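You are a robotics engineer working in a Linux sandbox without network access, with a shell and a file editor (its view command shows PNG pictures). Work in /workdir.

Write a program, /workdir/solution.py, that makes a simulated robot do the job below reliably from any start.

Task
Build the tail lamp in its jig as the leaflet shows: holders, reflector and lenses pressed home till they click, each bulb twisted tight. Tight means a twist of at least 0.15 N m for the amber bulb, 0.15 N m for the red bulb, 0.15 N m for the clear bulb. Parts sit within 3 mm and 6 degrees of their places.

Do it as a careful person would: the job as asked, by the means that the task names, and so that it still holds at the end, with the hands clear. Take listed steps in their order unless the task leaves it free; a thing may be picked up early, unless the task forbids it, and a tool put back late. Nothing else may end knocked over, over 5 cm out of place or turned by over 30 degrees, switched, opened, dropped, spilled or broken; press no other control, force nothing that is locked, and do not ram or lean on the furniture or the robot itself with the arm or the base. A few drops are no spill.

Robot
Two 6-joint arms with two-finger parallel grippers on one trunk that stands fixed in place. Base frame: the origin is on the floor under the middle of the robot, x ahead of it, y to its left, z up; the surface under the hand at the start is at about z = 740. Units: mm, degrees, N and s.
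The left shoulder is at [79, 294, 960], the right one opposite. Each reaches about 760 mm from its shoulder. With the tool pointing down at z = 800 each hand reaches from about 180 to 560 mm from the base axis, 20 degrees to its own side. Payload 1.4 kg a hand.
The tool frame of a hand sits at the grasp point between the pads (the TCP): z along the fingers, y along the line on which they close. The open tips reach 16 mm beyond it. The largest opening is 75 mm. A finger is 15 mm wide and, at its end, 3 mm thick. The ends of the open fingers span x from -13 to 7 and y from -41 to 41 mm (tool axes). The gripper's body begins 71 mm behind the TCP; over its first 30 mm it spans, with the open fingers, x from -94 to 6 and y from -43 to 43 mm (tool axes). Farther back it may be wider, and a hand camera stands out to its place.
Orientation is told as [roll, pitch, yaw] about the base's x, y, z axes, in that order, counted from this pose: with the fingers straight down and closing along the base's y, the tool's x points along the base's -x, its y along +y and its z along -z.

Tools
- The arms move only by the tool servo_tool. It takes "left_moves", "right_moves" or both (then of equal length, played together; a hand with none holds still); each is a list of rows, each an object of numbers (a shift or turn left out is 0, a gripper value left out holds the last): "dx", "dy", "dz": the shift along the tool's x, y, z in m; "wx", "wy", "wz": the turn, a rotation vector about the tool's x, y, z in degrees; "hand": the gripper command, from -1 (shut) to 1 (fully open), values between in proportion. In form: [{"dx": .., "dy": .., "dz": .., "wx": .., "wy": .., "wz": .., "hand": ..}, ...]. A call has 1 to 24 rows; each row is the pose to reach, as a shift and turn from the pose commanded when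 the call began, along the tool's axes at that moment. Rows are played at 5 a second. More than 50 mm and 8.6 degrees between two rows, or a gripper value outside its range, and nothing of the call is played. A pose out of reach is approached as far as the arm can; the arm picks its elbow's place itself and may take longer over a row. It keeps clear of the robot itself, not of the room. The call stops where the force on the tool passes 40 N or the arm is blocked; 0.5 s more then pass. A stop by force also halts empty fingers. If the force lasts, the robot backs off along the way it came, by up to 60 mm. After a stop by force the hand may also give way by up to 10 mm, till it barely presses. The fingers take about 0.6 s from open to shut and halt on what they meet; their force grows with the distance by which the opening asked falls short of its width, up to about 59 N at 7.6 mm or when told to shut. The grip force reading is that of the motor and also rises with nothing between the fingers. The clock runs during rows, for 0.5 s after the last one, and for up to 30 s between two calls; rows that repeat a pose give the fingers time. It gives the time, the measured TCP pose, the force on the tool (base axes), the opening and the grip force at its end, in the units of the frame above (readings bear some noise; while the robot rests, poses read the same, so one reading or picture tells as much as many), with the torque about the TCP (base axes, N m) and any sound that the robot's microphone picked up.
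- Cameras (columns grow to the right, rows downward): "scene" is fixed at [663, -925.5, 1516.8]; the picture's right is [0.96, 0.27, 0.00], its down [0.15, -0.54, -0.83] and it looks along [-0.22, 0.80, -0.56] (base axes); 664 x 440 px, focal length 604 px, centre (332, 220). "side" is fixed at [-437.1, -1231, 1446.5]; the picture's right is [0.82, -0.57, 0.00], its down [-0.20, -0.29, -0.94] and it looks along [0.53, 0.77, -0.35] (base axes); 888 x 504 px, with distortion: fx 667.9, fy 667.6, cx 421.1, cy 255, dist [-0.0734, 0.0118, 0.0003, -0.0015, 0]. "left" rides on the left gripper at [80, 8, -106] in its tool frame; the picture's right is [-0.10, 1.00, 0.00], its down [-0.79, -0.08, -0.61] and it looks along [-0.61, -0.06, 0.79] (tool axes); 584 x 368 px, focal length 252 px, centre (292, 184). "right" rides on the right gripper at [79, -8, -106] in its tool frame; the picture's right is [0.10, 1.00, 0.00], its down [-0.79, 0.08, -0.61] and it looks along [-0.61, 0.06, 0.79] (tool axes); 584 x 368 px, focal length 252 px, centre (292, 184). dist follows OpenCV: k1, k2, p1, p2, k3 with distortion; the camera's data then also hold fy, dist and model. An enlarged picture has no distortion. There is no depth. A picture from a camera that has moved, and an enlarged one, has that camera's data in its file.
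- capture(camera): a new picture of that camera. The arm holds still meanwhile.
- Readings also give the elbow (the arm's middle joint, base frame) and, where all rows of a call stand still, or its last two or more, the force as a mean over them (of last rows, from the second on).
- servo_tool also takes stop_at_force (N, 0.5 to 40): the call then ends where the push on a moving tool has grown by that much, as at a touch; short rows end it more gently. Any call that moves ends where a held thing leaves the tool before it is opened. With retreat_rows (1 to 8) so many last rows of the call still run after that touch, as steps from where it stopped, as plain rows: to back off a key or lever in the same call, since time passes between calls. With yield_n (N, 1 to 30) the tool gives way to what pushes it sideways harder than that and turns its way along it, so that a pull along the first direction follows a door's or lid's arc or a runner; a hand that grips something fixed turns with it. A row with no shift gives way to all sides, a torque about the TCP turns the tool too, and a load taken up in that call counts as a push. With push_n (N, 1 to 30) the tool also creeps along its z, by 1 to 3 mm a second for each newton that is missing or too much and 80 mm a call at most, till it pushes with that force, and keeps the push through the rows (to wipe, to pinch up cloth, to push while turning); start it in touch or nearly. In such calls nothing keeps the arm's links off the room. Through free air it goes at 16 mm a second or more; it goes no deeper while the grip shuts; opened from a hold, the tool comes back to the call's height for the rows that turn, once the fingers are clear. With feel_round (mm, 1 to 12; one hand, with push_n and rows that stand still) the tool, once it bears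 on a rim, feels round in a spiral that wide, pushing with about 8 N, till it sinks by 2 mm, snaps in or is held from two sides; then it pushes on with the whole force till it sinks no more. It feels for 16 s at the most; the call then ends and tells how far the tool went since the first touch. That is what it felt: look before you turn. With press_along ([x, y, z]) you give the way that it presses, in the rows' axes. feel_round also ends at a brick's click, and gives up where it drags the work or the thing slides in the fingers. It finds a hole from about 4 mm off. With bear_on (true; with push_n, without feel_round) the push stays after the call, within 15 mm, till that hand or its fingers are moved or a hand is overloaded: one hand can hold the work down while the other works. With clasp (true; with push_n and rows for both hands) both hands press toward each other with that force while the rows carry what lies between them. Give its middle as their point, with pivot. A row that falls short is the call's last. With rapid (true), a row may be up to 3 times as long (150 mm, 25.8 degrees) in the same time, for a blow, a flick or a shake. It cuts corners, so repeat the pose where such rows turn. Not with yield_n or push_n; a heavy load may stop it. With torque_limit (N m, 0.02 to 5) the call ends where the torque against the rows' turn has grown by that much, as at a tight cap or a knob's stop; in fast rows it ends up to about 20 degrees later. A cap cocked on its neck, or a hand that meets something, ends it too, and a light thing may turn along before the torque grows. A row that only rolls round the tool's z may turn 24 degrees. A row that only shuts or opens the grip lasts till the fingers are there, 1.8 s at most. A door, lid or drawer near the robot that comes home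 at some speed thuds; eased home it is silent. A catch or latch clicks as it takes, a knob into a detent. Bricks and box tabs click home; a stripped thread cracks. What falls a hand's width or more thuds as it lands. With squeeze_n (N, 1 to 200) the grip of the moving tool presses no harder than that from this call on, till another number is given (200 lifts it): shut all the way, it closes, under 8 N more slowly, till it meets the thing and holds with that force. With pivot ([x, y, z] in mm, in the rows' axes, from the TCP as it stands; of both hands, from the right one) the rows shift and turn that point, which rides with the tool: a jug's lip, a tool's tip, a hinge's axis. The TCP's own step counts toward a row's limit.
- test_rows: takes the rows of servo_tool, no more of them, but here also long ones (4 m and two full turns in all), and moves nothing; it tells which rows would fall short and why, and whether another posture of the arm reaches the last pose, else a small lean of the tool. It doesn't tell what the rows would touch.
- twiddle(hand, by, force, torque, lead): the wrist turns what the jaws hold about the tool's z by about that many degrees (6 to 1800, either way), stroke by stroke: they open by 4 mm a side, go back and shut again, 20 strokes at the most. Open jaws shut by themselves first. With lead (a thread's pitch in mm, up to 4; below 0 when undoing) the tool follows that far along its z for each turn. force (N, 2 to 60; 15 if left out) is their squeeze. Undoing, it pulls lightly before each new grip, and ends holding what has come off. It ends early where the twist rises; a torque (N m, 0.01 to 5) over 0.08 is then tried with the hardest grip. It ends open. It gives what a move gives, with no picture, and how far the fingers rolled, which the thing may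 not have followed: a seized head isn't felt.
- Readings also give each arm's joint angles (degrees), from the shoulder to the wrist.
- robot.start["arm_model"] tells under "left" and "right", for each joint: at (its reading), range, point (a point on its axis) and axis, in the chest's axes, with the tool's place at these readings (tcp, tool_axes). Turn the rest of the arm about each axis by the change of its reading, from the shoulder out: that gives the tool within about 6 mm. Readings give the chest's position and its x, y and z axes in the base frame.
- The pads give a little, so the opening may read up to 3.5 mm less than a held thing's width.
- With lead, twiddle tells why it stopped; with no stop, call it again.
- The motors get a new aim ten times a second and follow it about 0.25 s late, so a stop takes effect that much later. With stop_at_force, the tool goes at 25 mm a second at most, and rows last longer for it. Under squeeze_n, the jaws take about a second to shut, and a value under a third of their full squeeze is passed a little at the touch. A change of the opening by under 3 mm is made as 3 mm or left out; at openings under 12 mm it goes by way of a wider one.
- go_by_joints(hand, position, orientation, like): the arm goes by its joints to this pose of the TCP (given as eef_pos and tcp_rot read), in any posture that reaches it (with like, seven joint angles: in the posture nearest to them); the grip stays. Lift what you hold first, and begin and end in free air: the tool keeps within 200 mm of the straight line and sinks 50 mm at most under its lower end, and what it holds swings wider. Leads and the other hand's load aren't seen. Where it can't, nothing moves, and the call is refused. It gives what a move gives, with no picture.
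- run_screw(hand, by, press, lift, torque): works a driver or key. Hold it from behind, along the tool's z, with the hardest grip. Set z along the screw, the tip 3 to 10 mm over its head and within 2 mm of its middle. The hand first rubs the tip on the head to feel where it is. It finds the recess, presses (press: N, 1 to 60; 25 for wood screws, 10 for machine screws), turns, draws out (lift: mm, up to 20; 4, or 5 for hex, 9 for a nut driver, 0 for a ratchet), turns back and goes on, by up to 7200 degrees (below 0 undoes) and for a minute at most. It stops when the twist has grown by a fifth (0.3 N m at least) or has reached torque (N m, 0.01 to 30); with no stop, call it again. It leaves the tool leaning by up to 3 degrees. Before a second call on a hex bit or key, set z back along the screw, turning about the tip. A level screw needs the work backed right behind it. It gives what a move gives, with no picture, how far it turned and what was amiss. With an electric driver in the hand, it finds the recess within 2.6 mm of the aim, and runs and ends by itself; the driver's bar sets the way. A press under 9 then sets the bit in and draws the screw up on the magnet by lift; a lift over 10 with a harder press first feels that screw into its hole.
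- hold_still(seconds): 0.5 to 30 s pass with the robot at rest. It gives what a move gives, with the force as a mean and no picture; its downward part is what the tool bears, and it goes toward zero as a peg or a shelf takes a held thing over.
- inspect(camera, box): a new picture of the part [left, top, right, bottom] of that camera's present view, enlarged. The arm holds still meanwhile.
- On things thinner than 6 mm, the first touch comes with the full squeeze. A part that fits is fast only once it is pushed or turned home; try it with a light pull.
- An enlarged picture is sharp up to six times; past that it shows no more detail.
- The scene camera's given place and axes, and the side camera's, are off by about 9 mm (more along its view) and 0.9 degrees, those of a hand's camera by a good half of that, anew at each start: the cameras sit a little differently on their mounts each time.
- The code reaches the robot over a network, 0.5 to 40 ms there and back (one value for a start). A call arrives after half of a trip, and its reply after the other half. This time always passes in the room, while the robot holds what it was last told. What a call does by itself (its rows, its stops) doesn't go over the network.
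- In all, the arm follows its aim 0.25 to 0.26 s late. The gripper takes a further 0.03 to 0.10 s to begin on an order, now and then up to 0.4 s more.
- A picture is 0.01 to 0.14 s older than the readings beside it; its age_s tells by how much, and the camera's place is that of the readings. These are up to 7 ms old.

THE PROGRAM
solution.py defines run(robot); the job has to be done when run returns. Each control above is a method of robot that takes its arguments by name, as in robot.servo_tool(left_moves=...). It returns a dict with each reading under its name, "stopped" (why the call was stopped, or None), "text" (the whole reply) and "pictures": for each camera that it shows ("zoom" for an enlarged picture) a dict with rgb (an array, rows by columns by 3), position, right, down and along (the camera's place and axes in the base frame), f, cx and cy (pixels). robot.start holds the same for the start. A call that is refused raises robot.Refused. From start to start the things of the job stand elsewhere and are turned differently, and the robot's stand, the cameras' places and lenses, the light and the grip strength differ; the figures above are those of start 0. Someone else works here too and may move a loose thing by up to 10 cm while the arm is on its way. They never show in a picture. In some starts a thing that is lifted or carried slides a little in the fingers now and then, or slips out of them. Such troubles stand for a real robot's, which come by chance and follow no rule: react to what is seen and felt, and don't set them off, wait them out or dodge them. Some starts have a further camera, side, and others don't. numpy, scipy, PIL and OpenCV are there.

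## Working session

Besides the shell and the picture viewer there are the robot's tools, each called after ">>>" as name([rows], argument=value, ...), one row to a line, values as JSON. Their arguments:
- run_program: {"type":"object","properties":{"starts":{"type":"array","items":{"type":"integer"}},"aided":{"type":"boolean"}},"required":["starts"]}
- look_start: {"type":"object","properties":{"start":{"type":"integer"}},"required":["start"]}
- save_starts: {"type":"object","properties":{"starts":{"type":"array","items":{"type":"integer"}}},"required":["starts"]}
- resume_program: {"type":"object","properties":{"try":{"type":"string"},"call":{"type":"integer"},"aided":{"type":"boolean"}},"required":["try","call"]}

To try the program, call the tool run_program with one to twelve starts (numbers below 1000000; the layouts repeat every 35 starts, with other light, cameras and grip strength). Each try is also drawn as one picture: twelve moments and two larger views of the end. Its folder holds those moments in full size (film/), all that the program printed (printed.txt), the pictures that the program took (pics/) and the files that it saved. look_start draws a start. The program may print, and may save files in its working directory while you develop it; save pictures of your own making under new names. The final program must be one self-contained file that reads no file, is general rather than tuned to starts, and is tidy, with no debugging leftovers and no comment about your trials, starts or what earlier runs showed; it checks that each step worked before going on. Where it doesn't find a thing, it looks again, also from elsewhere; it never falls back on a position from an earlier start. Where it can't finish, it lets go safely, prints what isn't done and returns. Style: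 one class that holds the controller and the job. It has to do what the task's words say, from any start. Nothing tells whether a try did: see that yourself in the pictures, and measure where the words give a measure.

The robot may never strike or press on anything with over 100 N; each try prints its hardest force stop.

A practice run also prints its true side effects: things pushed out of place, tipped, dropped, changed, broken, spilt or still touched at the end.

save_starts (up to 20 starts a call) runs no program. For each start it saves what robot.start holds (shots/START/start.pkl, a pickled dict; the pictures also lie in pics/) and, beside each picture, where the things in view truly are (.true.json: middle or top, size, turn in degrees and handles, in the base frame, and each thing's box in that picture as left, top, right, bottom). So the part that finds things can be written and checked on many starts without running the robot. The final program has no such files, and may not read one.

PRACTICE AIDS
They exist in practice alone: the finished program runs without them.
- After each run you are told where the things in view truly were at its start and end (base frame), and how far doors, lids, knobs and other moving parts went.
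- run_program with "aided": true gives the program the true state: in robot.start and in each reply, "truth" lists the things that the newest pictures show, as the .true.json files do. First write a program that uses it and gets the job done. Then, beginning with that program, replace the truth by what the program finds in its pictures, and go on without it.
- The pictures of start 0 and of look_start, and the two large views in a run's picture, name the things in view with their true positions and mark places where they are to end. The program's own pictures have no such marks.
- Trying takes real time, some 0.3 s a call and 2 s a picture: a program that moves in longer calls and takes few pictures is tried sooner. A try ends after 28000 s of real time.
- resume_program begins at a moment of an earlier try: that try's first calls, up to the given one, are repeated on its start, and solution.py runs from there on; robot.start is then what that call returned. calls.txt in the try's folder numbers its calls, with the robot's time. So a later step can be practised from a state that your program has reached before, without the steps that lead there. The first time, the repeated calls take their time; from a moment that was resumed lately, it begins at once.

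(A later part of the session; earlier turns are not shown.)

```bash
cd /workdir && cat src/30_sight.py src/40_room.py src/45_plan.py
```

```text
    # ------------------------------------------------------------ finding things

    def colour_map(self, view, colour):
        """How surely each pixel has a colour, from 0 to 1."""
        if not view.colours:
            log = np.log((view.smooth + 5) / self.tint[view.hand]).astype(np.float32)
            view.colours[None] = (log[..., 0] - log[..., 1], log[..., 2] - log[..., 1], log.mean(2))
        if colour not in view.colours:
            inside = [np.minimum(value - low, high - value) / soft + .5
                      for value, (low, high), soft in zip(view.colours[None], COLOURS[colour], (.04, .04, .25))]
            view.colours[colour] = np.clip(np.minimum.reduce(inside), 0, 1)
        return view.colours[colour]

    def balance(self, view):
        """Takes the bench top's colour from a picture that shows mostly the bench."""
        seen = view.smooth[~view.mask] + 5
        seen = seen[seen.sum(1) > np.percentile(seen.sum(1), 35)]
        self.tint[view.hand] = np.median(seen, axis=0)
        view.colours.clear()

    def known(self, *but):
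        return [t for t in self.things.values()
                if t.T is not None and all(t is not other for other in but + tuple(self.held.values()))]

    def support(self, thing, spot):
        """The height of what a thing at this spot stands on."""
        height = BENCH_Z
        if thing.kind not in ("jig", "board", "leaflet"):
            for other in self.known(thing):
                if other.kind in ("jig", "board", "housing"):
                    base = other.shape.solids[0].corners
                    if (np.abs(apply(inv(other.T), np.r_[spot[:2], other.T[2, 3]])[:2]) < base.max(0)[:2]).all():
                        height = max(height, apply(other.T, base)[:, 2].max())
        return height

    def blind(self, view, thing):
        """The pixels that tell nothing about a thing: the hand, other things and all but the bench."""
        out = view.mask.copy()
        if thing is not self.jig:
            out |= ~covered(view, self.jig.T, [(x, y, z) for x in np.linspace(*BENCH_X, 25)
                                               for y in np.linspace(*BENCH_Y, 25) for z in (-JIG_TOP, 30)])
        for other in self.known(thing):
            if other.kind == "leaflet":
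                out |= grown(covered(view, other.T, other.shape.edges[:, :3]), int(view.f / 40))
            elif apply(inv(view.T) @ other.T, other.corners)[:, 2].min() > 20:
                for colour, area in painted(view, other, other.T).items():
                    if colour not in ("brown", "wood", "black") or alike(colour, thing.colour):
                        out |= grown(area, int(1.5 + view.f / 250))
        return out

    def blobs(self, view, thing, blind):
        """Patches of a thing's colour as (promise, pixel), the likeliest first."""
        found = ((self.colour_map(view, thing.colour) > .5) & ~blind).astype(np.uint8)
        found = cv2.morphologyEx(found, cv2.MORPH_OPEN, np.ones((3, 3), np.uint8))
        found = cv2.morphologyEx(found, cv2.MORPH_CLOSE, np.ones((5, 5), np.uint8))
        _, _, stats, centres = cv2.connectedComponentsWithStats(found)
        out = []
        for k in np.argsort(-stats[1:, cv2.CC_STAT_AREA])[:10] + 1:
            spot = on_plane(view, centres[k], BENCH_Z + thing.rests[0][2, 3] + thing.middle[2])
            outline = pixels(view, shift(*spot[:2], BENCH_Z) @ thing.rests[0], thing.corners)
            ratio = stats[k, cv2.CC_STAT_AREA] / max(cv2.contourArea(cv2.convexHull(outline.astype(np.float32))), 1)
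            distance = norm(spot - view.T[:3, 3])
            if ratio > .1 and distance < 900:
                out.append((min(ratio / .7, 1, 1.5 / ratio) / (distance + 300), centres[k]))
        return sorted(out, key=lambda blob: -blob[0])

    def match(self, view, thing, pixel, blind, again=2):
        """The few resting poses near a pixel that cover a thing's colours best."""
        height = apply(thing.rests[0], thing.middle)[2]
        floor = self.support(thing, on_plane(view, pixel, BENCH_Z + 5 + height))
        spot = on_plane(view, pixel, floor + height)
        scale = 24 * apply(inv(view.T), spot)[2] / (thing.radius * view.f)
        warp = np.c_[scale * np.eye(2), 56 - scale * np.asarray(pixel)]
        small = Record(T=view.T, f=view.f * scale, centre=(view.centre - pixel) * scale + 38, size=np.array([76, 76]))
        evidence, tried = {}, []
        for colour in {p.colour for p in thing.shape.patches} & set(COLOURS):
            vote = ((2 * self.colour_map(view, colour) - .9) * ~blind).astype(np.float32)
            evidence[colour] = cv2.warpAffine(cv2.GaussianBlur(vote, (0, 0), max(.4 / scale, .3)), warp, (112, 112))
        for r, rest in enumerate(thing.rests):
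            upright = abs(rest[2, 2]) > .9
            span = 360 if not upright else 360 / thing.symmetry if thing.symmetry else 1
            for yaw in np.arange(0, span, 15 if thing.radius < 60 else 6):
                T = shift(*spot[:2], floor) @ turn(2, yaw) @ rest
                score = sum(cv2.matchTemplate(evidence[colour], area.astype(np.float32), cv2.TM_CCORR)
                            for colour, area in painted(small, thing, T).items() if colour in evidence)
                _, best, _, corner = cv2.minMaxLoc(score)
                moved = on_plane(view, pixel + (np.array(corner) - 18) / scale, spot[2])
                tried.append((best, r, shift(*(moved - spot)) @ T))
        tried.sort(key=lambda entry: -entry[0])
        chosen = [tried[0][1:]]
        for score, r, T in tried:
            same = [other for k, other in chosen if k == r]
            if score > .75 * tried[0][0] and len(same) < 3 and all(self.apart(thing, T, U)[1] > 40 for U in same):
                chosen.append((r, T))
        better = pixels(view, chosen[0][1], thing.middle)
        if again and norm(better - pixel) * scale > (2 if thing.radius > 60 else 8):
            return self.match(view, thing, better, blind, again - 1)
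        return [T for _, T in chosen]

    @staticmethod
    def apart(thing, A, B):
        """The distance and the angle between two poses of a thing, but for turns that don't show."""
        distance = norm(apply(A, thing.middle) - apply(B, thing.middle))
        if not thing.symmetry:
            return distance, angle_between(A[:3, 2], B[:3, 2])
        return distance, min(norm(between(A @ turn(2, 360 * k / thing.symmetry), B)[3:])
                             for k in range(thing.symmetry))

    @staticmethod
    def spread(thing, T, across, up, tilt, yaw):
        """The covariance of a thing's pose from deviations of its middle in the base's axes."""
        J = carried(pose(thing.middle, T[:3, :3].T))
        return J @ np.diag(np.square([across, across, up, tilt, tilt, yaw])) @ J.T

    def agreement(self, view, thing, T, blind):
        """How well the colours agree with a thing at T, from 0 to 1, and how much of it shows."""
        X = apply(inv(view.T) @ T, thing.corners)
        outline = project(view, X).astype(np.float32)
        size = max(cv2.contourArea(cv2.convexHull(outline)), 1)
        rim = int(np.sqrt(size) / 7) + 2
        low, high = np.clip([outline.min(0) - rim, outline.max(0) + rim + 1], 0, view.size).astype(int)
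        if X[:, 2].min() < 20 or (high - low).min() < 4:
            return 0., 0.
        window = np.s_[low[1]:high[1], low[0]:high[0]]
        areas = painted(Record(T=view.T, f=view.f, centre=view.centre - low, size=high - low), thing, T)
        whole, open_ = np.logical_or.reduce(list(areas.values())), ~blind[window]
        right = sum((self.colour_map(view, colour)[window] if colour in COLOURS else area)[area & open_].sum()
                    for colour, area in areas.items())
        spilt = self.colour_map(view, thing.colour)[window][grown(whole, rim) & ~grown(whole, 1) & open_].sum()
        shown = (whole & open_).sum()
        return right / (shown + spilt + 1), min(shown / size, 1.)

    def settle(self, view, thing, T, slack=1.):
        """Fits a thing that rests at about T."""
        depth = max(apply(inv(view.T) @ T, thing.middle)[2], 50)
        T = shift(z=self.support(thing, apply(T, thing.middle)) - apply(T, thing.corners)[:, 2].min()) @ T
        return fit_edges(view, thing.shape, T, self.spread(thing, T, 15, slack, slack, 15),
                         max(thing.radius / 14, 3.5) * view.f / depth, view.mask)

    def find(self, thing, views, near=None, slack=1., tries=5):
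        """The fit of a thing that agrees best with these views, if need be within 120 mm of a point."""
        blinds, fits = [self.blind(view, thing) for view in views], []
        blobs = [(promise, k, pixel) for k, view in enumerate(views)
                 for promise, pixel in self.blobs(view, thing, blinds[k])
                 if near is None or norm(on_plane(view, pixel, near[2]) - near) < 120 + thing.radius]
        for _, k, pixel in sorted(blobs, key=lambda blob: -blob[0])[:tries]:
            for T in self.match(views[k], thing, pixel, blinds[k]):
                fit = self.settle(views[k], thing, T, slack)
                if fit:
                    colour, shown = np.array([self.agreement(v, thing, fit.T, b) for v, b in zip(views, blinds)]).T
                    fit.colour, fit.view = colour @ shown / max(shown.sum(), .7), views[k]
                    fit.quality = fit.colour * fit.found
                    fits.append(fit)
        return max(fits, key=lambda fit: fit.quality * np.sqrt(fit.hits.sum()), default=None)

    def find_leaflet(self, views):
        """Finds the leaflet's lower edge, beyond the jig, in a plan of the bench made from the views."""
        leaflet, edge = self.things["leaflet"], np.inf
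        slope = leaflet.corners[:, 2].max() / leaflet.corners[:, 1].max()
        x, y = np.meshgrid(np.arange(-480, 481, 4.), np.arange(20, 441, 4.))
        strip = np.full((17, 121), -1, np.float32)
        strip[9:, 8:-8] = 1
        frames = [self.jig.T @ shift(z=-JIG_TOP) @ turn(2, yaw) for yaw in range(-24, 25, 2)]
        for _ in range(2):
            tried = []
            for frame in frames:
                votes = np.zeros(x.shape, np.float32)
                for view in views:
                    X = apply(inv(view.T) @ frame, np.stack([x, y, slope * np.clip(y - edge, 0, 40)], -1))
                    vote = ((2 * self.colour_map(view, "white") - 1) * ~view.mask).astype(np.float32)
                    votes += cv2.remap(vote, project(view, X).astype(np.float32), None, cv2.INTER_LINEAR) * (X[..., 2] > 50)
                _, score, _, (i, j) = cv2.minMaxLoc(cv2.matchTemplate(np.clip(votes, -1, 1), strip, cv2.TM_CCORR))
                tried.append((score, x[0, i + 60], y[j + 9, 0] - 2, frame))
            score, middle, edge, frame = max(tried, key=lambda entry: entry[0])
            frames = [frame]
        if score > .35 * strip.size:
            leaflet.T = frame @ shift(middle, edge)

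    # ------------------------------------------------------------ calibration

    def sight_fingers(self, view):
        """Notes where the camera sees its own fingers."""
        hand = view.hand
        tool, J = view.T @ inv(camera_mount(hand)), carried(camera_mount(hand))
        cov, nothing = J @ np.diag(np.square(MOUNT_SPREAD)) @ J.T, np.zeros_like(view.mask)
        starts = [view.T @ shift(x, y, z) @ inv(camera_mount(hand))
                  for x in (-5, 5) for y in (-5, 5) for z in (-10, 0, 10)]
        fits = [fit_edges(view, finger_shape(view.width), tool, cov, view.f / 22, nothing, T) for T in starts]
        fit = max(filter(None, fits), key=lambda fit: fit.found, default=None)
        if fit and fit.found > .5:
            self.note(view, fit, (.6, .6, .6, .5, .5, .5), False)

    def note(self, view, fit, noise, of_jig):
        """Keeps a sighting of the jig or the fingers for the calibration."""
        cov = inv(fit.information + 1e-6 * np.eye(6)) + np.diag(np.square(noise))
        self.sightings.append(Record(hand=view.hand, joints=view.joints, seen=inv(view.T) @ fit.T, of_jig=of_jig,
                                     weight=np.linalg.cholesky(inv(cov)).T))
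        self.calibrate()
        self.place_view(view)

    def calibrate(self):
        """Solves for both arms' joint offsets and shifts, their cameras' seats and the jig's place."""
        def arm(hand, x):
            """Fifteen unknowns make an arm; it is nearly true at a usual pose before its shoulder."""
            shoulder = self.shoulder[hand]
            usual = pose(shoulder + (280, 0, -100), DOWN)
            bent = arm_links(hand, shoulder, arm_joints(hand, shoulder, usual) + x[..., :6])[0]
            return x[..., :6], x[..., 12:] + (usual - bent)[..., :3, 3], camera_mount(hand) @ step(x[..., 6:12])

        def jig_at(x):
            return shift(z=BENCH_Z + JIG_TOP) @ step(x[..., [0, 1, 0, 0, 0, 2]] * (1, 1, 0, 0, 0, 1))

        def misses(X):
            out = [X[:, :30] / np.tile(np.r_[JOINT_SPREAD, MOUNT_SPREAD, 3, 3, 3], 2), (X[:, 30:] - x[30:]) / 200]
            for k, hand in enumerate(SIDE):
                joints, offset, mount = arm(hand, X[:, 15 * k:15 * k + 15])
                for s in (s for s in self.sightings if s.hand == hand):
                    tool = arm_links(hand, self.shoulder[hand] + offset, s.joints + joints)[0]
                    miss = between(mount @ s.seen, inv(tool) @ jig_at(X[:, 30:]) if s.of_jig else np.eye(4)) @ s.weight.T
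                    out.append(miss / (1 + miss[0] @ miss[0] / 40) ** .5)
            return np.hstack(out)

        jig = np.eye(4) if self.jig.T is None else self.jig.T
        x = np.r_[self.solved, jig[:2, 3], np.degrees(np.arctan2(jig[1, 0], jig[0, 0]))]
        for _ in range(20):
            m = misses(x + np.vstack([np.zeros(33), 1e-4 * np.eye(33)]))
            change = np.linalg.lstsq((m[1:] - m[0]).T / 1e-4, -m[0], rcond=None)[0]
            x = x + change
            if np.abs(change).max() < .02:
                break
        self.solved = x[:30]
        for k, hand in enumerate(SIDE):
            self.joint_offset[hand], self.arm_offset[hand], self.mount[hand] = arm(hand, x[15 * k:15 * k + 15])
        if self.jig.T is not None:
            self.jig.T = jig_at(x[30:])

    # ------------------------------------------------------------ keeping clear

    def relief(self, *but, floor=0):
        """Height maps of the bench and all that stands on it, by how many mm they are widened."""
        heights = np.full(MAP_CELLS, BENCH_Z + floor, np.float32)
        for thing in self.known(*but):
            for body in thing.shape.solids:
                corners = apply(thing.T, body.corners)
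                cells = (corners[:, :2] - MAP_CORNER) / CELL
                area = np.zeros(MAP_CELLS, np.uint8)
                fill(area, cells[:, ::-1] - .5)
                i, j = np.nonzero(area)
                top = corners[:, 2].max()
                if thing.kind == "leaflet":
                    depth = apply(inv(thing.T), np.c_[(np.c_[i, j] + .5) * CELL + MAP_CORNER, i * 0 + BENCH_Z])[:, 1]
                    top = BENCH_Z + (top - BENCH_Z) * ramp(depth, -8, body.corners[:, 1].max() - 8)
                heights[i, j] = np.maximum(heights[i, j], top)
        if self.jig.T is not None:
            heights[:, int((self.jig.T[1, 3] - BENCH_X[0] - MAP_CORNER[1]) / CELL):] = 2000
        return {by: cv2.dilate(heights, cv2.getStructuringElement(cv2.MORPH_ELLIPSE, (by + 1, by + 1)))
                for by in (0, 2, 4, 8, 16)}

    @staticmethod
    def above(heights, points):
        """The least height of each set of points over a height map."""
        return (points[..., 2] - under(heights, points)).min(-1)

    def body_room(self, hand, T, width, relief):
        """How far the gripper's body and the wrist stay above the things and off the other arm."""
        points = hand_points(width)
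        P = self.bulk(hand, T, points[points[:, 2] < -30])
        parked = np.maximum(np.maximum(SIDE[hand] * P[..., 1] + 230, P[..., 0] - 400), 940 - P[..., 2]).min(-1)
        return np.minimum(self.above(relief[16], P), parked)

    def path_room(self, hand, T, relief):
        """How far the hand and what it holds stay above the things at the tool poses T."""
        room = np.minimum(self.body_room(hand, T, self.width(hand), relief) - 8,
                          self.above(relief[8], apply(T, hand_points(self.width(hand)))))
        thing = self.held[hand]
        if thing:
            room = np.minimum(room, self.above(relief[8], apply(T @ thing.grip, thing.shape.edges[::7, :3])))
        return np.minimum(room, 10 * self.margin(hand, T) + 30)

    def travel(self, hand, goal, opening=None, rest=1):
        """Brings the tool to a pose by the lowest way that is clear."""
        other = "right" if hand == "left" else "left"
        if norm(self.aim(other)[:3, 3] - self.parking(other)[:3, 3]) > 60 and norm(goal[:3, 3] - self.parking(hand)[:3, 3]) > 1:
            self.travel(other, self.parking(other), rest=0)
        start, relief, ways = self.aim(hand), self.relief(floor=LENS_TOP - 10), []
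        for pull in (0, 60, 130):
            for level in (0, 80, 95, 110, 130, 170, 230):
                ends = []
                for T in (start, goal):
                    inward = unit(np.r_[self.shoulder[hand][:2] - T[:2, 3], 0])
                    ends.append(shift(*pull * inward[:2], max(BENCH_Z + level - T[2, 3], pull / 3)) @ T)
                path = np.concatenate([ends[:1], self.joint_path(hand, *ends), [goal]])
                fine = [A @ step(between(A, B) * k / 3) for A, B in zip(path[:-2], path[1:-1]) for k in (0, 1, 2)]
                room = self.path_room(hand, np.array(fine + [path[-2]]), relief).min()
                ways.append((min(room, 14), -len(ways), path))
                if room >= 14:
                    break
            if room >= 14:
                break
        path = max(ways, key=lambda way: way[:2])[2]
        path = [B for A, B in zip([start, *path], path) if norm(between(A, B)) > .05]
        return self.play(hand, path, opening, rest if path else max(rest, 1))

    def parking(self, hand):
        return pose(self.shoulder[hand] + (175, 30 * SIDE[hand], 35), DOWN)

    def look(self, hand, point, distance, points=None, yaw=None, pitch=0, roll=0, opening=None):
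        """Looks at a point from as near the wished side as can be reached."""
        radial = np.degrees(np.arctan2(*(point - self.shoulder[hand])[1::-1]))
        yaw = radial if yaw is None else yaw
        options = [(abs(dy) / 30 + abs(dp) / 15 + dd / 40 + abs(roll - r) / 15,
                    self.viewpoint(hand, point, distance + dd, yaw + dy, pitch + dp, r))
                   for dy in range(-90, 91, 15) for dp in (-30, -15, 0, 15, 30) for dd in (0, 35, 80, 140)
                   for r in {roll, 0}]
        T = np.array([T for _, T in options])
        cost = np.array([c for c, _ in options]) + np.maximum(22 - self.path_room(hand, T, self.relief(floor=LENS_TOP - 10)), 0)
        self.travel(hand, T[(cost + 2 * np.maximum(4 - self.margin(hand, T), 0)).argmin()], opening, 2)
        return self.picture(hand, points)

    # ------------------------------------------------------------ planning

    def tool_costs(self, hand, T, width, relief):
        """How awkward it is to come down to the tool poses T with the jaws round so wide a thing."""
        cost = np.full(T.shape[:-2], 99.)
        fit = (T[..., 2, 2] < -.42) & (np.abs(T[..., 2, 1]) < .3)
        margin = np.minimum(self.margin(hand, T[fit]), self.margin(hand, shift(z=HOVER) @ T[fit]))
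        fit[fit] = margin > -1
        T, margin, opening = T[fit], margin[margin > -1], min(width + 2 * JAW_GAP, FULL_OPEN)
        if len(T):
            points = hand_points(opening)
            fingers, body = apply(T, points[points[:, 2] > -30]), apply(T, points[points[:, 2] < -30])
            cost[fit] = (2 * ramp(margin, 16, 4) + 20 * ramp(margin, 4, -1)
                         + (angle_between(T[:, :3, 2], (0, 0, -1)) / 30) ** 2 + 15 * np.abs(T[:, 2, 1])
                         + sum(weight * ramp(self.above(relief[by], fingers), 1, -4)
                               for by, weight in ((0, 25), (2, 6), (4, 2), (8, 1)))
                         + 25 * ramp(self.above(relief[4], body), 6, -4)
                         + 6 * ramp(self.body_room(hand, T, opening, relief), 14, -20)
                         + sum(3 * (norm(T[:, :3, 3] - F[:3, 3], axis=1) < 25) * ramp(norm(T[:, :3, :3] - F[:3, :3], axis=(1, 2)), 1.2, 0)
                               for F in self.failed))
        return cost

    def grasp_costs(self, thing, places, relief):
        """For each place of a thing and each pair of hand and grasp, the least cost and its tool pose."""
        costs, poses = [], []
        for hand in SIDE:
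            for grasp in thing.grasps:
                T = places[:, None] @ grasp.poses
                cost = self.tool_costs(hand, T, grasp.width, relief) + grasp.cost
                costs.append(cost.min(1))
                poses.append(T[np.arange(len(T)), cost.argmin(1)])
        return np.stack(costs, 1), np.stack(poses, 1)

    def free_places(self, thing, relief):
        """Resting poses of a thing on the open bench, each well apart from the other things."""
        x, y = np.meshgrid(np.arange(250, 621, 15.), self.jig.T[1, 3] + np.arange(-330, 331, 15.))
        spots = np.c_[x.ravel(), y.ravel(), np.full(x.size, BENCH_Z)]
        clear = cv2.distanceTransform((relief[0] < BENCH_Z + 1).astype(np.uint8), cv2.DIST_L2, 5) * CELL
        for spot in self.taken:
            spots = spots[norm(spots - spot, axis=1) > 45]
        turns = np.concatenate([turn(2, np.arange(0, 360 / thing.symmetry if thing.symmetry else 1, 15)
                                     if rest[2, 2] > .9 else np.arange(0, 360, 20)) @ rest for rest in thing.rests[:2]])
        places = pose(spots)[:, None] @ turns
        room = under(clear, apply(places, thing.shape.edges[::len(thing.shape.edges) // 60, :3])).min(-1)
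        merit = np.minimum(room.max(1), 60) - norm(spots[:, :2] - (400, 0), axis=1) / 15
        chosen = []
        while len(chosen) < 9 and merit.max() > -15:
            k = merit.argmax()
            chosen.append(places[k][room[k] > min(22, room[k].max() - 4)])
            merit[norm(spots - spots[k], axis=1) < 75] = -99
        return np.concatenate(chosen)

    def plan(self, thing):
        """The next move of a thing on the easiest way to its seat; a thing in the way goes aside."""
        aside = thing.aside
        relief, ways = self.relief(thing), [(hand, grasp) for hand in SIDE for grasp in thing.grasps]
        (take,), (tools,) = self.grasp_costs(thing, thing.T[None], relief)
        seat = self.seat(thing)
        (seating,), (seat_tools,) = self.grasp_costs(thing, seat[None], self.relief(*self.loose()) if aside else relief)
        best = (take + seating).argmin()
        cost, place, release = (take + seating)[best] + 999 * aside, seat, seat_tools[best]
        if cost > REGRASP + 3:
            places = self.free_places(thing, relief)
            there, poses = self.grasp_costs(thing, places, relief)
            onward = seating
            for _ in range(3):
                by_bench = there + REGRASP + (there + onward).min(1)[:, None]
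                onward = np.minimum(seating, by_bench.min(0))
            k, way = np.unravel_index((take + by_bench).argmin(), there.shape)
            if (take + by_bench)[k, way] < cost:
                best, cost, place, release = way, (take + by_bench)[k, way], places[k], poses[k, way]
        hand, grasp = ways[best]
        return Record(hand=hand, grasp=grasp, grip=inv(tools[best]) @ thing.T, release=release, cost=cost,
                      final=place is seat)

    def loose(self):
        return [t for t in self.things.values() if hasattr(t, "grasps") and not t.home]

    def seat(self, thing):
        """Where a thing is to end."""
        housing = self.things["housing"]
        if thing is housing:
            return self.jig.T.copy()
        frame = housing.T if housing.home else self.jig.T
        if thing.kind == "reflector":
            return frame @ shift(REFLECTOR_X, 0, DECK)
        colours = HOLDER_COLOURS if thing.kind == "holder" else LAMP_COLOURS
        height = {"holder": DECK - FLANGE, "bulb": DECK - FLANGE + HOLDER_TOP - BORE, "lens": DECK}[thing.kind]
        return frame @ shift(SOCKET_X[colours.index(thing.name.split()[0])], 0, height)
```

```bash
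cd /workdir && cat src/50_survey.py src/60_handling.py dev/harness.py dev/steps.py dev/evalplan.py dev/devtools.py dev/build.py solution.py
```

```text
    # ------------------------------------------------------------ the survey

    def sight_jig(self, views):
        """Fits the jig in the best of these views and takes that into the calibration."""
        view, T, reach = views[0], self.jig.T, 8
        if sum(s.of_jig and s.hand == view.hand for s in self.sightings) < 4:
            fit = self.find(self.jig, views, slack=6, tries=3)
            if not fit or fit.quality < .3:
                return False
            view, T, reach = fit.view, fit.T, 5
        fit = fit_edges(view, self.jig.shape, T, self.spread(self.jig, T, 10, 10, 4, 4), reach, view.mask)
        if not fit or fit.found < .55 or fit.count < 100:
            return False
        if self.jig.T is None:
            self.jig.T = fit.T
        self.note(view, fit, (.4, .4, .4, .15, .15, .15), True)
        return True

    def overlook(self, hand):
        """Views from high above that cover an arm's side of the bench."""
        s, views = SIDE[hand], []
        for x, y, yaw in ((270, 330, 0), (440, 330, 0), (440, 80, -15), (290, 20, -15)):
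            self.travel(hand, pose((x, s * y, 960), about(2, s * yaw) @ DOWN), 0, 2)
            views.append(self.picture(hand))
        return views

    def get_bearings(self, hand):
        """Calibrates an arm and gives its views of the bench."""
        s, views = SIDE[hand], self.overlook(hand)
        self.balance(views[2])
        self.sight_jig(views)
        for view in views:
            self.place_view(view)
        if self.things["leaflet"].T is None:
            self.find_leaflet(views)
        for distance, yaw, pitch, roll in ((330, 0, 15, 0), (290, 45, 10, 0), (250, 10, -15, 20),
                                           (240, -10, 20, -20), (290, -50, 0, 0), (210, -10, 0, 0)):
            view = self.look(hand, self.jig.T[:3, 3], distance, None, s * yaw, pitch, s * roll)
            self.sight_jig([view])
            views.append(view)
        return views

    def survey(self):
        """Calibrates both arms and finds all things."""
        for hand in SIDE:
            self.sight_fingers(self.make_view(hand, self.robot.start["pictures"][hand], self.width(hand)))
        views = [view for hand in SIDE for view in self.get_bearings(hand)]
        for view in views:
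            self.place_view(view)
        self.find_leaflet(views)
        for thing in self.things.values():
            if thing.kind not in ("jig", "leaflet"):
                self.accept(thing, self.find(thing, views, slack=2), .1)

    @staticmethod
    def accept(thing, fit, least):
        """Takes a fit as a thing's pose if it is good enough.  Turns that don't show are left out."""
        if not fit or fit.quality < least:
            return False
        T = fit.T
        if not thing.symmetry:
            x, y, z = T[:3, 2]
            T = pose(T[:3, 3], about(2, np.degrees(np.arctan2(y, x))) @ about(1, angle_between((x, y, z), (0, 0, 1))))
        thing.T, thing.quality = T, fit.quality
        return True

    def surroundings(self, thing, by):
        return middle_of(thing) + (thing.radius + by) * np.vstack([np.eye(3)[:2], -np.eye(3)[:2], (0, 0, .4), (0, 0, -.4)])

    def examine(self, thing, view):
        """The best fit of a thing near its last place, resting or leaning."""
        fit = self.find(thing, [view], middle_of(thing), tries=3)
        if fit and fit.quality < .6:
            leaning = self.find(thing, [view], apply(fit.T, thing.middle), slack=8, tries=2)
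            if leaning and leaning.quality > 1.15 * fit.quality:
                return leaning
        return fit

    def locate(self, thing):
        """Finds a thing and its neighbours in a close look; searches the bench if it has gone."""
        for attempt in range(6):
            if thing.T is None and not self.search(thing):
                return False
            hand, spot = self.plan(thing).hand, middle_of(thing)
            radial = np.degrees(np.arctan2(*(spot - self.shoulder[hand])[1::-1]))
            view = self.look(hand, spot, max(185, 2.1 * thing.radius), self.surroundings(thing, 45),
                             radial + (0, 0, 45, -45, 80, -80)[attempt], 10, opening=FULL_OPEN)
            if self.accept(thing, self.examine(thing, view), .35 if attempt < 3 else .18):
                if norm(middle_of(thing) - spot) < 35:
                    for other in self.loose():
                        if other is not thing and other.T is not None and norm(middle_of(other) - spot) < 75:
                            self.accept(other, self.find(other, [view], middle_of(other), tries=2), .4)
                    return True
            elif not self.accept(thing, self.find(thing, [self.picture(hand)], spot, slack=2), .15) and attempt % 2:
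                thing.T = None
        return False

    def search(self, thing):
        """Looks over the whole bench for a thing."""
        views = []
        for hand in SIDE:
            views += self.overlook(hand)
            if self.accept(thing, self.find(thing, views, slack=2), .4):
                return True
        return self.accept(thing, self.find(thing, views, slack=4, tries=10), .1)

    # ------------------------------------------------------------ handling

    def steer(self, hand, goal, within=.7, opening=None, **options):
        """Moves the tool to a pose near by, and again if it rests too far from it."""
        for _ in range(4):
            stopped = self.play(hand, [goal], opening, 2, 14, **options)
            miss = between(self.tool(hand), goal)
            if stopped or norm(miss[:2]) < within and abs(miss[2]) < 2 * within and norm(miss[3:]) < 1.5 * within:
                break
        return stopped

    def lower(self, hand, goal, force):
        """Goes straight down to a pose or till something is met.  Gives the height that is left."""
        for _ in range(3):
            before = self.tool(hand)[2, 3]
            if not self.play(hand, [goal], None, 2, 5, stop_at_force=force) or before - self.tool(hand)[2, 3] < 2.5:
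                break
        return self.tool(hand)[2, 3] - goal[2, 3]

    def rise(self, hand, by, opening=None, stride=25):
        return self.play(hand, [shift(z=by) @ self.aim(hand)], opening, 0, stride)

    def jaws(self, hand, opening, squeeze=200):
        self.play(hand, [], opening, 1, squeeze_n=squeeze)

    def holds(self, hand, width):
        return -6 < self.width(hand) - width < 3

    def pick(self, thing, move):
        """Takes a thing that has just been located.  Tells whether the hand then holds it."""
        hand, expected = move.hand, thing.T
        self.travel(hand, shift(z=HOVER) @ thing.T @ inv(move.grip), FULL_OPEN, 2)
        view = self.picture(hand, self.surroundings(thing, 22))
        fit = self.refit(view, thing, expected, self.spread(thing, expected, 2.5, 1.5, 2, 2), 4)
        if not fit or fit.quality < .45 * min(thing.quality, .6) or self.apart(thing, fit.T, expected)[0] > 8:
            return False
        thing.T = self.untwisted(thing, fit.T, expected)
        grasp, opening = thing.T @ inv(move.grip), min(move.grasp.width + 2 * JAW_GAP, FULL_OPEN)
        self.steer(hand, shift(z=32) @ grasp, 1.5, opening)
        blocked = self.lower(hand, grasp, 10) > 5
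        if not blocked:
            if norm(between(self.tool(hand), grasp)[:3]) > 1.8:
                self.steer(hand, grasp, 1.5, stop_at_force=10)
            self.jaws(hand, 0, SQUEEZE)
        if blocked or not self.holds(hand, move.grasp.width):
            self.jaws(hand, opening)
            self.rise(hand, HOVER)
            self.failed.append(grasp)
            return False
        thing.grip = inv(self.tool(hand)) @ thing.T
        thing.grip = shift(y=-apply(thing.grip, move.grasp.point)[1]) @ thing.grip
        thing.width, self.held[hand] = self.width(hand), thing
        self.rise(hand, HOVER)
        return self.still_holds(hand)

    @staticmethod
    def untwisted(thing, T, like):
        """The pose T with such turns about its z as don't show, so as to be most like another."""
        D = inv(T) @ like
        spin = np.degrees(np.arctan2(D[1, 0] - D[0, 1], D[0, 0] + D[1, 1]))
        return T @ turn(2, round(spin * thing.symmetry / 360) * 360 / thing.symmetry if thing.symmetry else spin)

    def refit(self, view, thing, T, cov, reach, start=None):
        """Fits a thing that is expected within about reach mm of T, where nothing hides it."""
        mask, depth = view.mask.copy(), apply(inv(view.T) @ T, thing.middle)[2]
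        if thing.kind in ("jig", "housing"):
            others = [(t, t.T) for t in self.known(thing) if t.home and t.kind != "housing"]
            others += [(t, view.T @ inv(self.mount[view.hand]) @ t.grip) for t in [self.held[view.hand]] if t and t is not thing]
            for other, place in others:
                mask |= grown(covered(view, place, other.corners), int(1.5 + view.f / 120))
        fit = fit_edges(view, thing.shape, T, cov, reach * view.f / max(depth, 100), mask, start)
        if fit:
            fit.colour, fit.shown = self.agreement(view, thing, fit.T, mask | self.blind(view, thing))
            fit.quality = fit.colour * fit.found
        return fit

    def still_holds(self, hand):
        """Whether the jaws are still round the thing; if not, notes where it was lost."""
        thing = self.held[hand]
        if thing and self.width(hand) < thing.width - 8:
            thing.T, self.held[hand] = self.tool(hand) @ thing.grip, None
            thing.T[2, 3] = BENCH_Z + 10
        return self.held[hand] is not None

    def check_grip(self, view):
        """Sees how the held thing sits between the fingers."""
        hand, thing = view.hand, self.held[view.hand]
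        tool = view.T @ inv(self.mount[hand])
        J, free = carried(inv(thing.grip) @ shift(*PAD)), 5 if thing.kind == "bulb" else 1.2
        cov = J @ np.diag(np.square([2.5, .8, 2, free, 4, free])) @ J.T
        fit = self.refit(view, thing, tool @ thing.grip, cov, 3)
        if fit:
            thing.grip = inv(tool) @ self.untwisted(thing, fit.T, tool @ thing.grip)
        return fit

    def upright(self, hand, place):
        """The tool's pose, as near to the present one as may be, that brings the held thing to a place."""
        thing = self.held[hand]
        return self.untwisted(thing, place, self.aim(hand) @ thing.grip) @ inv(thing.grip)

    def let_go(self, hand, gap=JAW_GAP):
        thing = self.held[hand]
        self.jaws(hand, min(thing.width + 2 * gap + 1, FULL_OPEN))
        thing.T, self.held[hand] = self.tool(hand) @ thing.grip, None
        self.rise(hand, HOVER - 15)

    def set_down(self, thing, move):
        """Puts the held thing on the bench."""
        hand, place = move.hand, move.release @ move.grip
        self.travel(hand, shift(z=HOVER) @ move.release, rest=2)
        if not self.still_holds(hand):
            return
        self.check_grip(self.picture(hand, apply(self.tool(hand) @ thing.grip, thing.corners), 1.6))
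        goal = self.upright(hand, place)
        self.steer(hand, shift(z=14) @ goal, 2)
        self.lower(hand, shift(z=-3) @ goal, 6)
        self.let_go(hand)
        thing.aside = False

    def line_up(self, thing, hand, height):
        """Brings the held thing so high over its seat as seen from there.  Gives the seat."""
        base = self.jig if thing.kind == "housing" else self.things["housing"]
        seat = self.seat(thing)
        around = np.vstack([apply(shift(z=z) @ seat, thing.corners) for z in (0, height)])
        view = self.picture(hand, around, 1.9)
        self.check_grip(view)
        fit = self.refit(view, base, base.T, self.spread(base, base.T, 2, 1.2, .5, .6), 3)
        if fit and fit.found > .4:
            seat = fit.T @ inv(base.T) @ seat
        return seat

    def press(self, hand, travel):
        """Presses straight down, harder and harder, till it clicks, and eases off again."""
        start, depth = self.aim(hand), 0
        self.heard.clear()
        for force in (14, 21, 28, 34):
            depth += np.clip((force - self.reading[hand + "_wrist_force"][2]) / 1.25, 2, 12)
            if self.play(hand, [shift(z=-depth) @ start], None, 1, 4) or self.heard:
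                break
        self.play(hand, [shift(z=-travel * bool(self.heard)) @ start], None, 1, 8)
        return bool(self.heard)
from devtools import *
import os
LOG=open('log.txt','a',buffering=1)
def say(*a,show=False):
    print(*a,file=LOG)
    if show: print(*a)
class Dev(TailLampJob):
    truth={}; npic=0
    def call(s,name,**kw):
        r=super().call(name,**kw); s.ncall=getattr(s,'ncall',0)+1
        for t in r.get('truth') or []: s.truth[t['name']]=t
        if 'clock' in r and name not in('capture','inspect'):
            h='left' if 'left_moves' in kw or kw.get('hand')=='left' else 'right'
            o={k:v for k,v in kw.items() if not k.endswith('_moves')}; n=len(kw.get(h+'_moves',[]))
            extra=[l for l in r['text'].splitlines() if not l.startswith(('clock','left_','right_','chest','truth','left joints','right joints'))]
            say(f"  #{s.ncall} t{r['clock']:.0f} {h[0]} {name if name!='servo_tool' else n} {o or ''} at{s.tool(h)[:3,3]} F{np.array(r[h+'_wrist_force'])} w{r[h+'_width']} g{r[h+'_grip_force']}",' | '.join(extra)[:400])
        return r
    def refit(s,view,thing,T,cov,reach,start=None):
        f=super().refit(view,thing,T,cov,reach,start)
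        say(f' refit {thing.name}',None if not f else f"q{f.quality:.2f} found{f.found:.2f} col{f.colour:.2f} n{f.count} d{(apply(f.T,thing.middle)-apply(T,thing.middle))} rot{between(T,f.T)[3:]}",f'#{s.ncall}')
        if f:
            view.items=getattr(view,'items',[])+[(thing.shape,f.T)]; os.makedirs('ov',exist_ok=True); cv2.imwrite(f'ov/{s.ncall:03d}.png',overlay(view,view.items))
        return f
    def accept(s,thing,fit,least):
        ok=TailLampJob.accept(thing,fit,least); t=s.truth.get(NAMES.get(thing.name,thing.name))
        say(f' accept {thing.name} {ok}',None if not fit else f"q{fit.quality:.2f} at{apply(fit.T,thing.middle)} tilt{angle_between(fit.T[:3,2],(0,0,1)):.0f}", '' if not(t and fit) else f"err{apply(fit.T,thing.middle)-t['centre']} ttilt{t['tilt']}",f'#{s.ncall}')
        return ok
    def plan(s,thing):
        m=super().plan(thing); say(f" plan {thing.name} {m.hand} lean{m.grasp.lean} cost{m.cost:.1f} final={m.final} to{m.release[:3,3]}"); return m
    def save(s,name='state.pkl'):
        pickle.dump({k:v for k,v in s.__dict__.items() if k not in('robot','reading')}|{'start':s.robot.start},open(name,'wb'))
    def restore(s,path):
        d=pickle.load(open(path,'rb')); st=d.pop('start'); s.__dict__.update(d); s.reading=s.robot.start
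        real=s.robot
        class R:
            start=st
            def __getattr__(_,n): return getattr(real,n)
        s.robot=R()
def resumed(robot,path):
    d=pickle.load(open(path,'rb')); j=Dev(Fake(d['start'])); j.robot=robot; j.restore(path); return j
from harness import *
def move(j,t):
    for k in range(4):
        if not j.locate(t): return None
        m=j.plan(t)
        if not j.pick(t,m): continue
        if m.final: return m
        aside=t.aside; j.set_down(t,m)
        if aside: return None
def bring(j,t,entry,over=3):
    m=move(j,t); h=m.hand
    j.travel(h,shift(z=entry+30)@m.release,rest=2)
    seat=j.line_up(t,h,entry+30)
    j.steer(h,shift(z=entry+5)@j.upright(h,seat),1.5)
    seat=j.line_up(t,h,entry+5)
    j.steer(h,shift(z=entry+1.5)@j.upright(h,seat))
    say('goal',j.upright(h,seat)[:3,3],'left',j.lower(h,shift(z=-over)@j.upright(h,seat),8)-over,show=True)
    return h,seat
def peek(j,h,t,yaw=-90,pitch=-15,up=6):
    v=j.look(h,middle_of(t),175,j.surroundings(t,25),yaw,pitch,opening=75); f=j.refit(v,t,t.T,j.spread(t,t.T,2,up,4,4),4); say('peek',t.name,between(j.seat(t),j.untwisted(t,f.T,j.seat(t))),show=True); return f
from devtools import *
def truth_of(s):
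    th={}
    for c in ['scene','left','right','side']:
        try: t=json.load(open(f'/workdir/shots/{s}/pics/000_{c}.true.json'))
        except: continue
        for o in t['things']: th[o['name']]=o
    return th
JIG=pickle.load(open('/workdir/dev/jigs.pkl','rb')) if glob.glob('/workdir/dev/jigs.pkl') else {}
def setup(s,rng):
    st=start_of(s); j=TailLampJob(Fake(st)); th=truth_of(s)
    if s not in JIG:
        vs=[j.make_view(h,st['pictures'][h],75.) for h in SIDE]
        for v in vs: j.balance(v)
        f=j.find(j.jig,vs,slack=6,tries=3); JIG[s]=shift(*f.T[:2,3],748)@turn(2,-90); pickle.dump(JIG,open('/workdir/dev/jigs.pkl','wb'))
    j.jig.T=JIG[s]
    for n,t in j.things.items():
        o=th.get(NAMES.get(n,n))
        if not o: continue
        c=np.array(o['centre'])
        if n=='leaflet': t.T=shift(*c[:2],740)@turn(2,o['yaw'])@shift(0,-94)
        elif n=='board': t.T=shift(*c[:2],740)@turn(2,o['yaw'])
        else:
            tilt=o['tilt'] if o['tilt']!=90 else 101.6
            t.T=shift(*c)@turn(2,rng.uniform(0,360) if tilt>30 else o['yaw'])@turn(1,tilt)@shift(*-t.middle)
            if tilt>30: t.T=shift(z=j.support(t,c)-apply(t.T,t.corners)[:,2].min())@t.T
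    return j
if __name__=='__main__':
  for s in map(int,sys.argv[1:]):
    j=setup(s,np.random.default_rng(s)); out=[]; t0=time.time()
    def do(t,aside):
        for k in range(4):
            t.aside=aside; m=j.plan(t); tl=angle_between((t.T@inv(m.grip))[:3,2],(0,0,-1))
            out.append(f"{t.name[0]}{t.kind[:2].upper()}{'' if m.final else '>'}:{m.hand[0]}{m.grasp.lean}/{tl:.0f}={m.cost:.0f}")
            t.T=m.release@m.grip
            if m.final: t.home=True; t.T=j.seat(t); return
            if aside: return
    for t in j.loose():
        if t.T is not None and t.kind!='housing' and j.support(t,middle_of(t))==748: do(t,True)
    for kind in ('housing','holder','bulb','reflector','lens'):
        for t in j.things.values():
            if t.kind==kind and t.T is not None: do(t,False)
    print(s,round(time.time()-t0),' '.join(out),flush=True)
import sys,pickle,time,cv2,numpy as np
sys.path.insert(0,'/workdir/dev')
from job import *
from mont import mont
from scipy.optimize import least_squares
np.set_printoptions(precision=1,suppress=True,linewidth=170)
def overlay(view,items,scale=1,mask=False):
    im=cv2.resize(view.rgb[...,::-1],None,fx=scale,fy=scale,interpolation=cv2.INTER_CUBIC)
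    if mask:
        c,_=cv2.findContours(cv2.resize(view.mask.astype(np.uint8),im.shape[1::-1],interpolation=cv2.INTER_NEAREST),cv2.RETR_LIST,cv2.CHAIN_APPROX_NONE); cv2.drawContours(im,c,-1,(255,128,0),1)
    for shape,T in items:
        X,u,n,c=visible_edges(view,shape,inv(view.T)@T,np.zeros_like(view.mask))
        for p in ((u+.5)*scale-.5).round().astype(int):
            if 0<=p[1]<im.shape[0] and 0<=p[0]<im.shape[1]: im[p[1],p[0]]=(255,0,255)
    return im
class Fake:
    def __init__(s,start): s.start=start
def start_of(n): return pickle.load(open(f'/workdir/shots/{n}/start.pkl','rb'))
import json,glob
def shot(f):
    p=json.load(open(f[:-3]+'json')); p['rgb']=cv2.imread(f)[...,::-1].copy(); return p
NAMES={'housing':'tail lamp housing','reflector':'red reflector','leaflet':'tail lamp leaflet','board':'bulb board',**{c+' holder':c+' bulb holder' for c in HOLDER_COLOURS}}
def revive(j,v):
    v.smooth=cv2.GaussianBlur(v.rgb.astype(np.float32),(0,0),.6+v.f/2000); v.colours={}; j.place_view(v); return v
def load(run,cls=None):
    d=pickle.load(open(f'/workdir/runs/{run}/data.pkl','rb')); j=(cls or TailLampJob)(Fake(d['start']))
    j.sightings,j.solved,j.jig.T,j.tint=[s for s in d['sightings'] if s.of_jig],np.resize(d['solved'],30)*(len(d['solved'])==30),d['jig'],d['tint']; j.solved=np.zeros(30); j.calibrate(); [j.sight_fingers(j.make_view(h,d['start']['pictures'][h],75.)) for h in SIDE]
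    for v in d['views']+[v for _,v in d['close']]: revive(j,v)
    return j,d
import glob
src=''.join(open(f).read() for f in sorted(glob.glob('/workdir/src/*.py')))
open('/workdir/dev/job.py','w').write(src)
import sys
sys.path.insert(0,'/workdir/dev')
from steps import *
import job
def run(robot):
    j=resumed(robot,'/workdir/runs/015_start0/state.pkl'); h='left'; j.ncall=0
    t=j.things['amber bulb']; t.T=shift(447.8,185.2,770.5); t.home=True
    t=j.things['housing']; f=peek(j,h,t); t.T=f.T
    for n,entry in (('reflector',4),('amber lens',6),('red lens',6)):
        t=j.things[n]; h,seat=bring(j,t,entry)
        j.picture(h,apply(seat,t.corners),1.6)
        say(j.press(h,2),show=True); j.let_go(h,3); t.T=seat; t.home=True; peek(j,h,t,-90*SIDE[h])
    F0=job.FRICTION.copy(); rng=np.random.default_rng(0); h='left'
    for P in (pose((450,100,900),about(2,-80)@DOWN),pose((450,100,900),about(2,-90)@about(1,-48)@DOWN)):
        j.travel(h,P,None,3)
        for g,stride in ((1,14),(.5,14),(1,.8),(.6,.8),(0,14)):
            job.FRICTION[:]=F0*g; j.take_stock(h); E=[]
            for k in range(14):
                G=shift(*rng.normal(0,1.2,2),rng.choice([-2,-1,2.]))@P; j.play(h,[G],None,2,stride); E.append(j.tool(h)[:3,3]-G[:3,3])
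            say('tune',g,stride,np.sqrt(np.mean(np.square(E),0)).round(2),show=True)
```

View /workdir/start0/pics/000_scene.png

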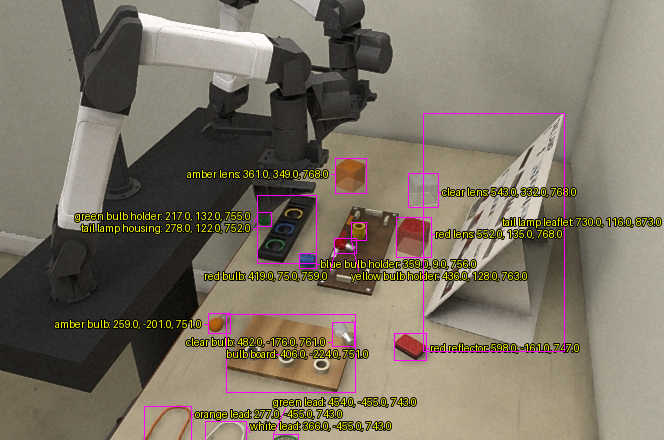

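```bash
cd /workdir && ls runs && grep -l torque_limit runs/*/log.txt; for r in 017 018; do echo == $r; tail -n 28 runs/${r}_start0/log.txt | cut -c1-260; done
```

```text
003_start0
004_start12
005_start0
006_start12
007_start17
007_start4
008_start17
008_start4
009_start0
009_start12
009_start13
009_start16
009_start21
009_start28
009_start29
009_start32
010_start0
011_start0
012_start0
012_start12
012_start13
012_start4
013_start0
014_start0
015_start0
016_start0
017_start0
018_start0
019_start0
== 017
  #16 t311 l 2  at[448.1 184.6 810. ] F[ 2.7 -1.2 -0.8] w24.2 g22.5 
A 112 read 111.0 M [0.03, -0.04, 0.17] F [2.7, -1.2, -0.8] [([450.0, 185.0, 793.0], -13.0, 1), ([450.0, 185.0, 770.0], 61.0, 1)] []
  #17 t312 l 2  at[448.3 184.6 810.6] F[-2.6  0.5 -1.6] w24.2 g22.6 
A 116 read 115.1 M [0.06, 0.04, 0.14] F [-2.6, 0.5, -1.6] [([450.0, 185.0, 794.0], -17.0, 1), ([450.0, 185.0, 771.0], 57.0, 1)] []
  #18 t313 l 2  at[448.3 184.7 809.6] F[ 1.8 -0.4 -0.9] w24.2 g23.2 
A 120 read 119.1 M [0.01, -0.01, 0.2] F [1.8, -0.4, -0.9] [([450.0, 185.0, 793.0], -21.0, 1), ([450.0, 185.0, 769.0], 53.0, 1)] []
  #19 t314 l 2  at[448.4 184.8 809.7] F[ 1.7 -0.7 -2. ] w24.2 g23.3 
A 124 read 122.9 M [0.01, 0.0, 0.16] F [1.7, -0.7, -2.0] [([450.0, 185.0, 793.0], -25.0, 1), ([450.0, 185.0, 769.0], 50.0, 1)] []
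  #20 t315 l 2  at[448.4 184.4 809.6] F[ 0.9  0.6 -1.9] w24.2 g22.6 
A 128 read 127.1 M [0.0, -0.01, 0.17] F [0.9, 0.6, -1.9] [([450.0, 185.0, 793.0], -29.0, 1), ([450.0, 185.0, 770.0], 45.0, 1)] []
  #21 t316 l 2  at[448.7 184.2 809.5] F[ 2.8 -0.2  0.6] w24.2 g23.4 
A 132 read 130.7 M [-0.01, 0.0, 0.14] F [2.8, -0.2, 0.6] [([450.0, 185.0, 793.0], -33.0, 1), ([450.0, 185.0, 769.0], 42.0, 1)] []
  #22 t317 l 2  at[448.5 184.5 809.4] F[ 0.4  0.4 -1.6] w24.2 g23.5 
A 136 read 134.8 M [0.05, -0.01, 0.19] F [0.4, 0.4, -1.6] [([450.0, 185.0, 793.0], -37.0, 1), ([450.0, 185.0, 769.0], 38.0, 1)] []
  #23 t318 l 2  at[448.7 184.3 809.2] F[2.5 0.1 0.7] w24.2 g23.5 
A 140 read 138.9 M [-0.01, 0.0, 0.18] F [2.5, 0.1, 0.7] [([450.0, 185.0, 793.0], -41.0, 1), ([450.0, 185.0, 769.0], 34.0, 1)] []
  #24 t319 l 2  at[448.9 184.5 809.3] F[ 1.3  0.1 -0.2] w24.2 g22.9 
A 144 read 143.0 M [0.03, 0.01, 0.15] F [1.3, 0.1, -0.2] [([450.0, 185.0, 793.0], -45.0, 1), ([450.0, 185.0, 769.0], 30.0, 1)] []
  #25 t320 l 2  at[449.1 184.4 809.5] F[ 1.7  0.1 -1.4] w24.2 g23.7 
A 148 read 146.7 M [0.03, -0.01, 0.2] F [1.7, 0.1, -1.4] [([450.0, 185.0, 793.0], -49.0, 1), ([450.0, 185.0, 769.0], 26.0, 1)] []
  #26 t320 l 2  at[448.8 184.8 809.3] F[ 1.9 -0.1 -0.2] w24.2 g22.8 
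A 152 read 151.0 M [0.01, -0.02, 0.18] F [1.9, -0.1, -0.2] [([449.0, 185.0, 793.0], -53.0, 1), ([449.0, 185.0, 769.0], 22.0, 1)] []
  #27 t322 l 2  at[448.8 184.5 809.6] F[ 2.6  0.  -0.5] w24.2 g22.8 
A 156 read 154.9 M [0.02, -0.02, 0.12] F [2.6, 0.0, -0.5] [([449.0, 185.0, 793.0], -57.0, 1), ([449.0, 185.0, 769.0], 18.0, 1)] []
  #28 t322 l 2  at[448.6 184.5 809.6] F[ 1.4 -0.5 -0.4] w24.2 g22.9 
A 160 read 159.0 M [-0.01, 0.01, 0.18] F [1.4, -0.5, -0.4] [([449.0, 185.0, 793.0], -61.0, 1), ([449.0, 185.0, 769.0], 14.0, 1)] []
  #29 t323 l 2  at[449.  184.4 809.5] F[ 1.1 -0.7 -0.7] w24.2 g23.1 
A 164 read 163.0 M [0.0, -0.01, 0.2] F [1.1, -0.7, -0.7] [([449.0, 185.0, 793.0], -65.0, 1), ([449.0, 185.0, 769.0], 10.0, 1)] []
== 018
  #37 t331 l 2  at[450.8 186.3 801.2] F[-1.   1.4  0.3] w23.5 g29.0 
A 195 10 lag -0.9 Mz -0.16 F [-1.0, 1.4, 0.3] z 794.0 771.0 rel -72.0 holder 4.0 []
  #38 t332 l 2  at[450.7 186.5 800.8] F[-0.4  1.8  0.2] w23.5 g28.9 
A 190 10 lag -1.3 Mz -0.17 F [-0.4, 1.8, 0.2] z 794.0 770.0 rel -70.0 holder 6.0 []
  #39 t333 l 2  at[449.8 186.3 800.9] F[-1.8  2.2 -0.4] w23.5 g29.3 
A 185 10 lag -1.1 Mz -0.22 F [-1.8, 2.2, -0.4] z 794.0 770.0 rel -66.0 holder 8.0 []
  #40 t334 l 2  at[449.5 186.3 800.9] F[-1.4  0.8 -0.3] w23.5 g29.1 
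A 180 10 lag -0.9 Mz -0.18 F [-1.4, 0.8, -0.3] z 794.0 770.0 rel -62.0 holder 9.0 []
  #41 t335 l 2  at[449.3 186.6 800.7] F[-1.5  1.5 -0.5] w23.5 g28.9 
A 175 10 lag -0.6 Mz -0.08 F [-1.5, 1.5, -0.5] z 793.0 770.0 rel -57.0 holder 9.0 []
  #42 t336 l 2  at[448.8 186.6 801. ] F[-0.9  1.8  0.8] w23.5 g29.0 
A 170 10 lag -0.5 Mz -0.06 F [-0.9, 1.8, 0.8] z 794.0 770.0 rel -52.0 holder 9.0 []
  #43 t337 l 3  at[448.6 187.7 800.7] F[0.  0.5 0.5] w23.5 g29.2 
A 160 10 lag -0.4 Mz -0.06 F [0.0, 0.5, 0.5] z 794.0 770.0 rel -42.0 holder 9.0 []
  #44 t338 l 3  at[447.9 187.  801.1] F[-1.5  1.9  0. ] w23.5 g28.8 
A 150 10 lag -0.5 Mz -0.07 F [-1.5, 1.9, 0.0] z 794.0 770.0 rel -32.0 holder 9.0 []
  #45 t339 l 3  at[447.1 187.2 800.9] F[-1.4  3.  -0.2] w23.5 g29.2 
A 140 10 lag -0.6 Mz -0.01 F [-1.4, 3.0, -0.2] z 793.0 770.0 rel -22.0 holder 9.0 []
  #46 t340 l 1  at[446.9 187.1 800.9] F[-0.5  1.7  0.6] w23.5 g29.4 
A [0.05, -0.02, -0.02]
  #47 t341 l 1  at[446.9 187.1 800.8] F[-1.3  1.5  0. ] w23.5 g29.0 
A [0.03, -0.01, -0.01]
  #48 t341 l 1  at[446.9 187.1 800.8] F[-1.1  1.3 -0.7] w23.5 g28.8 
A [0.0, -0.01, -0.03]
  #49 t342 l 1  at[446.9 187.1 800.8] F[-2.4  1.1  0.4] w23.5 g28.7 
A [0.02, 0.03, 0.01]
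  #50 t343 l 1  at[446.9 187.  800.8] F[-1.   2.7 -0.4] w23.5 g29.6 
A [0.05, -0.02, 0.01]
```

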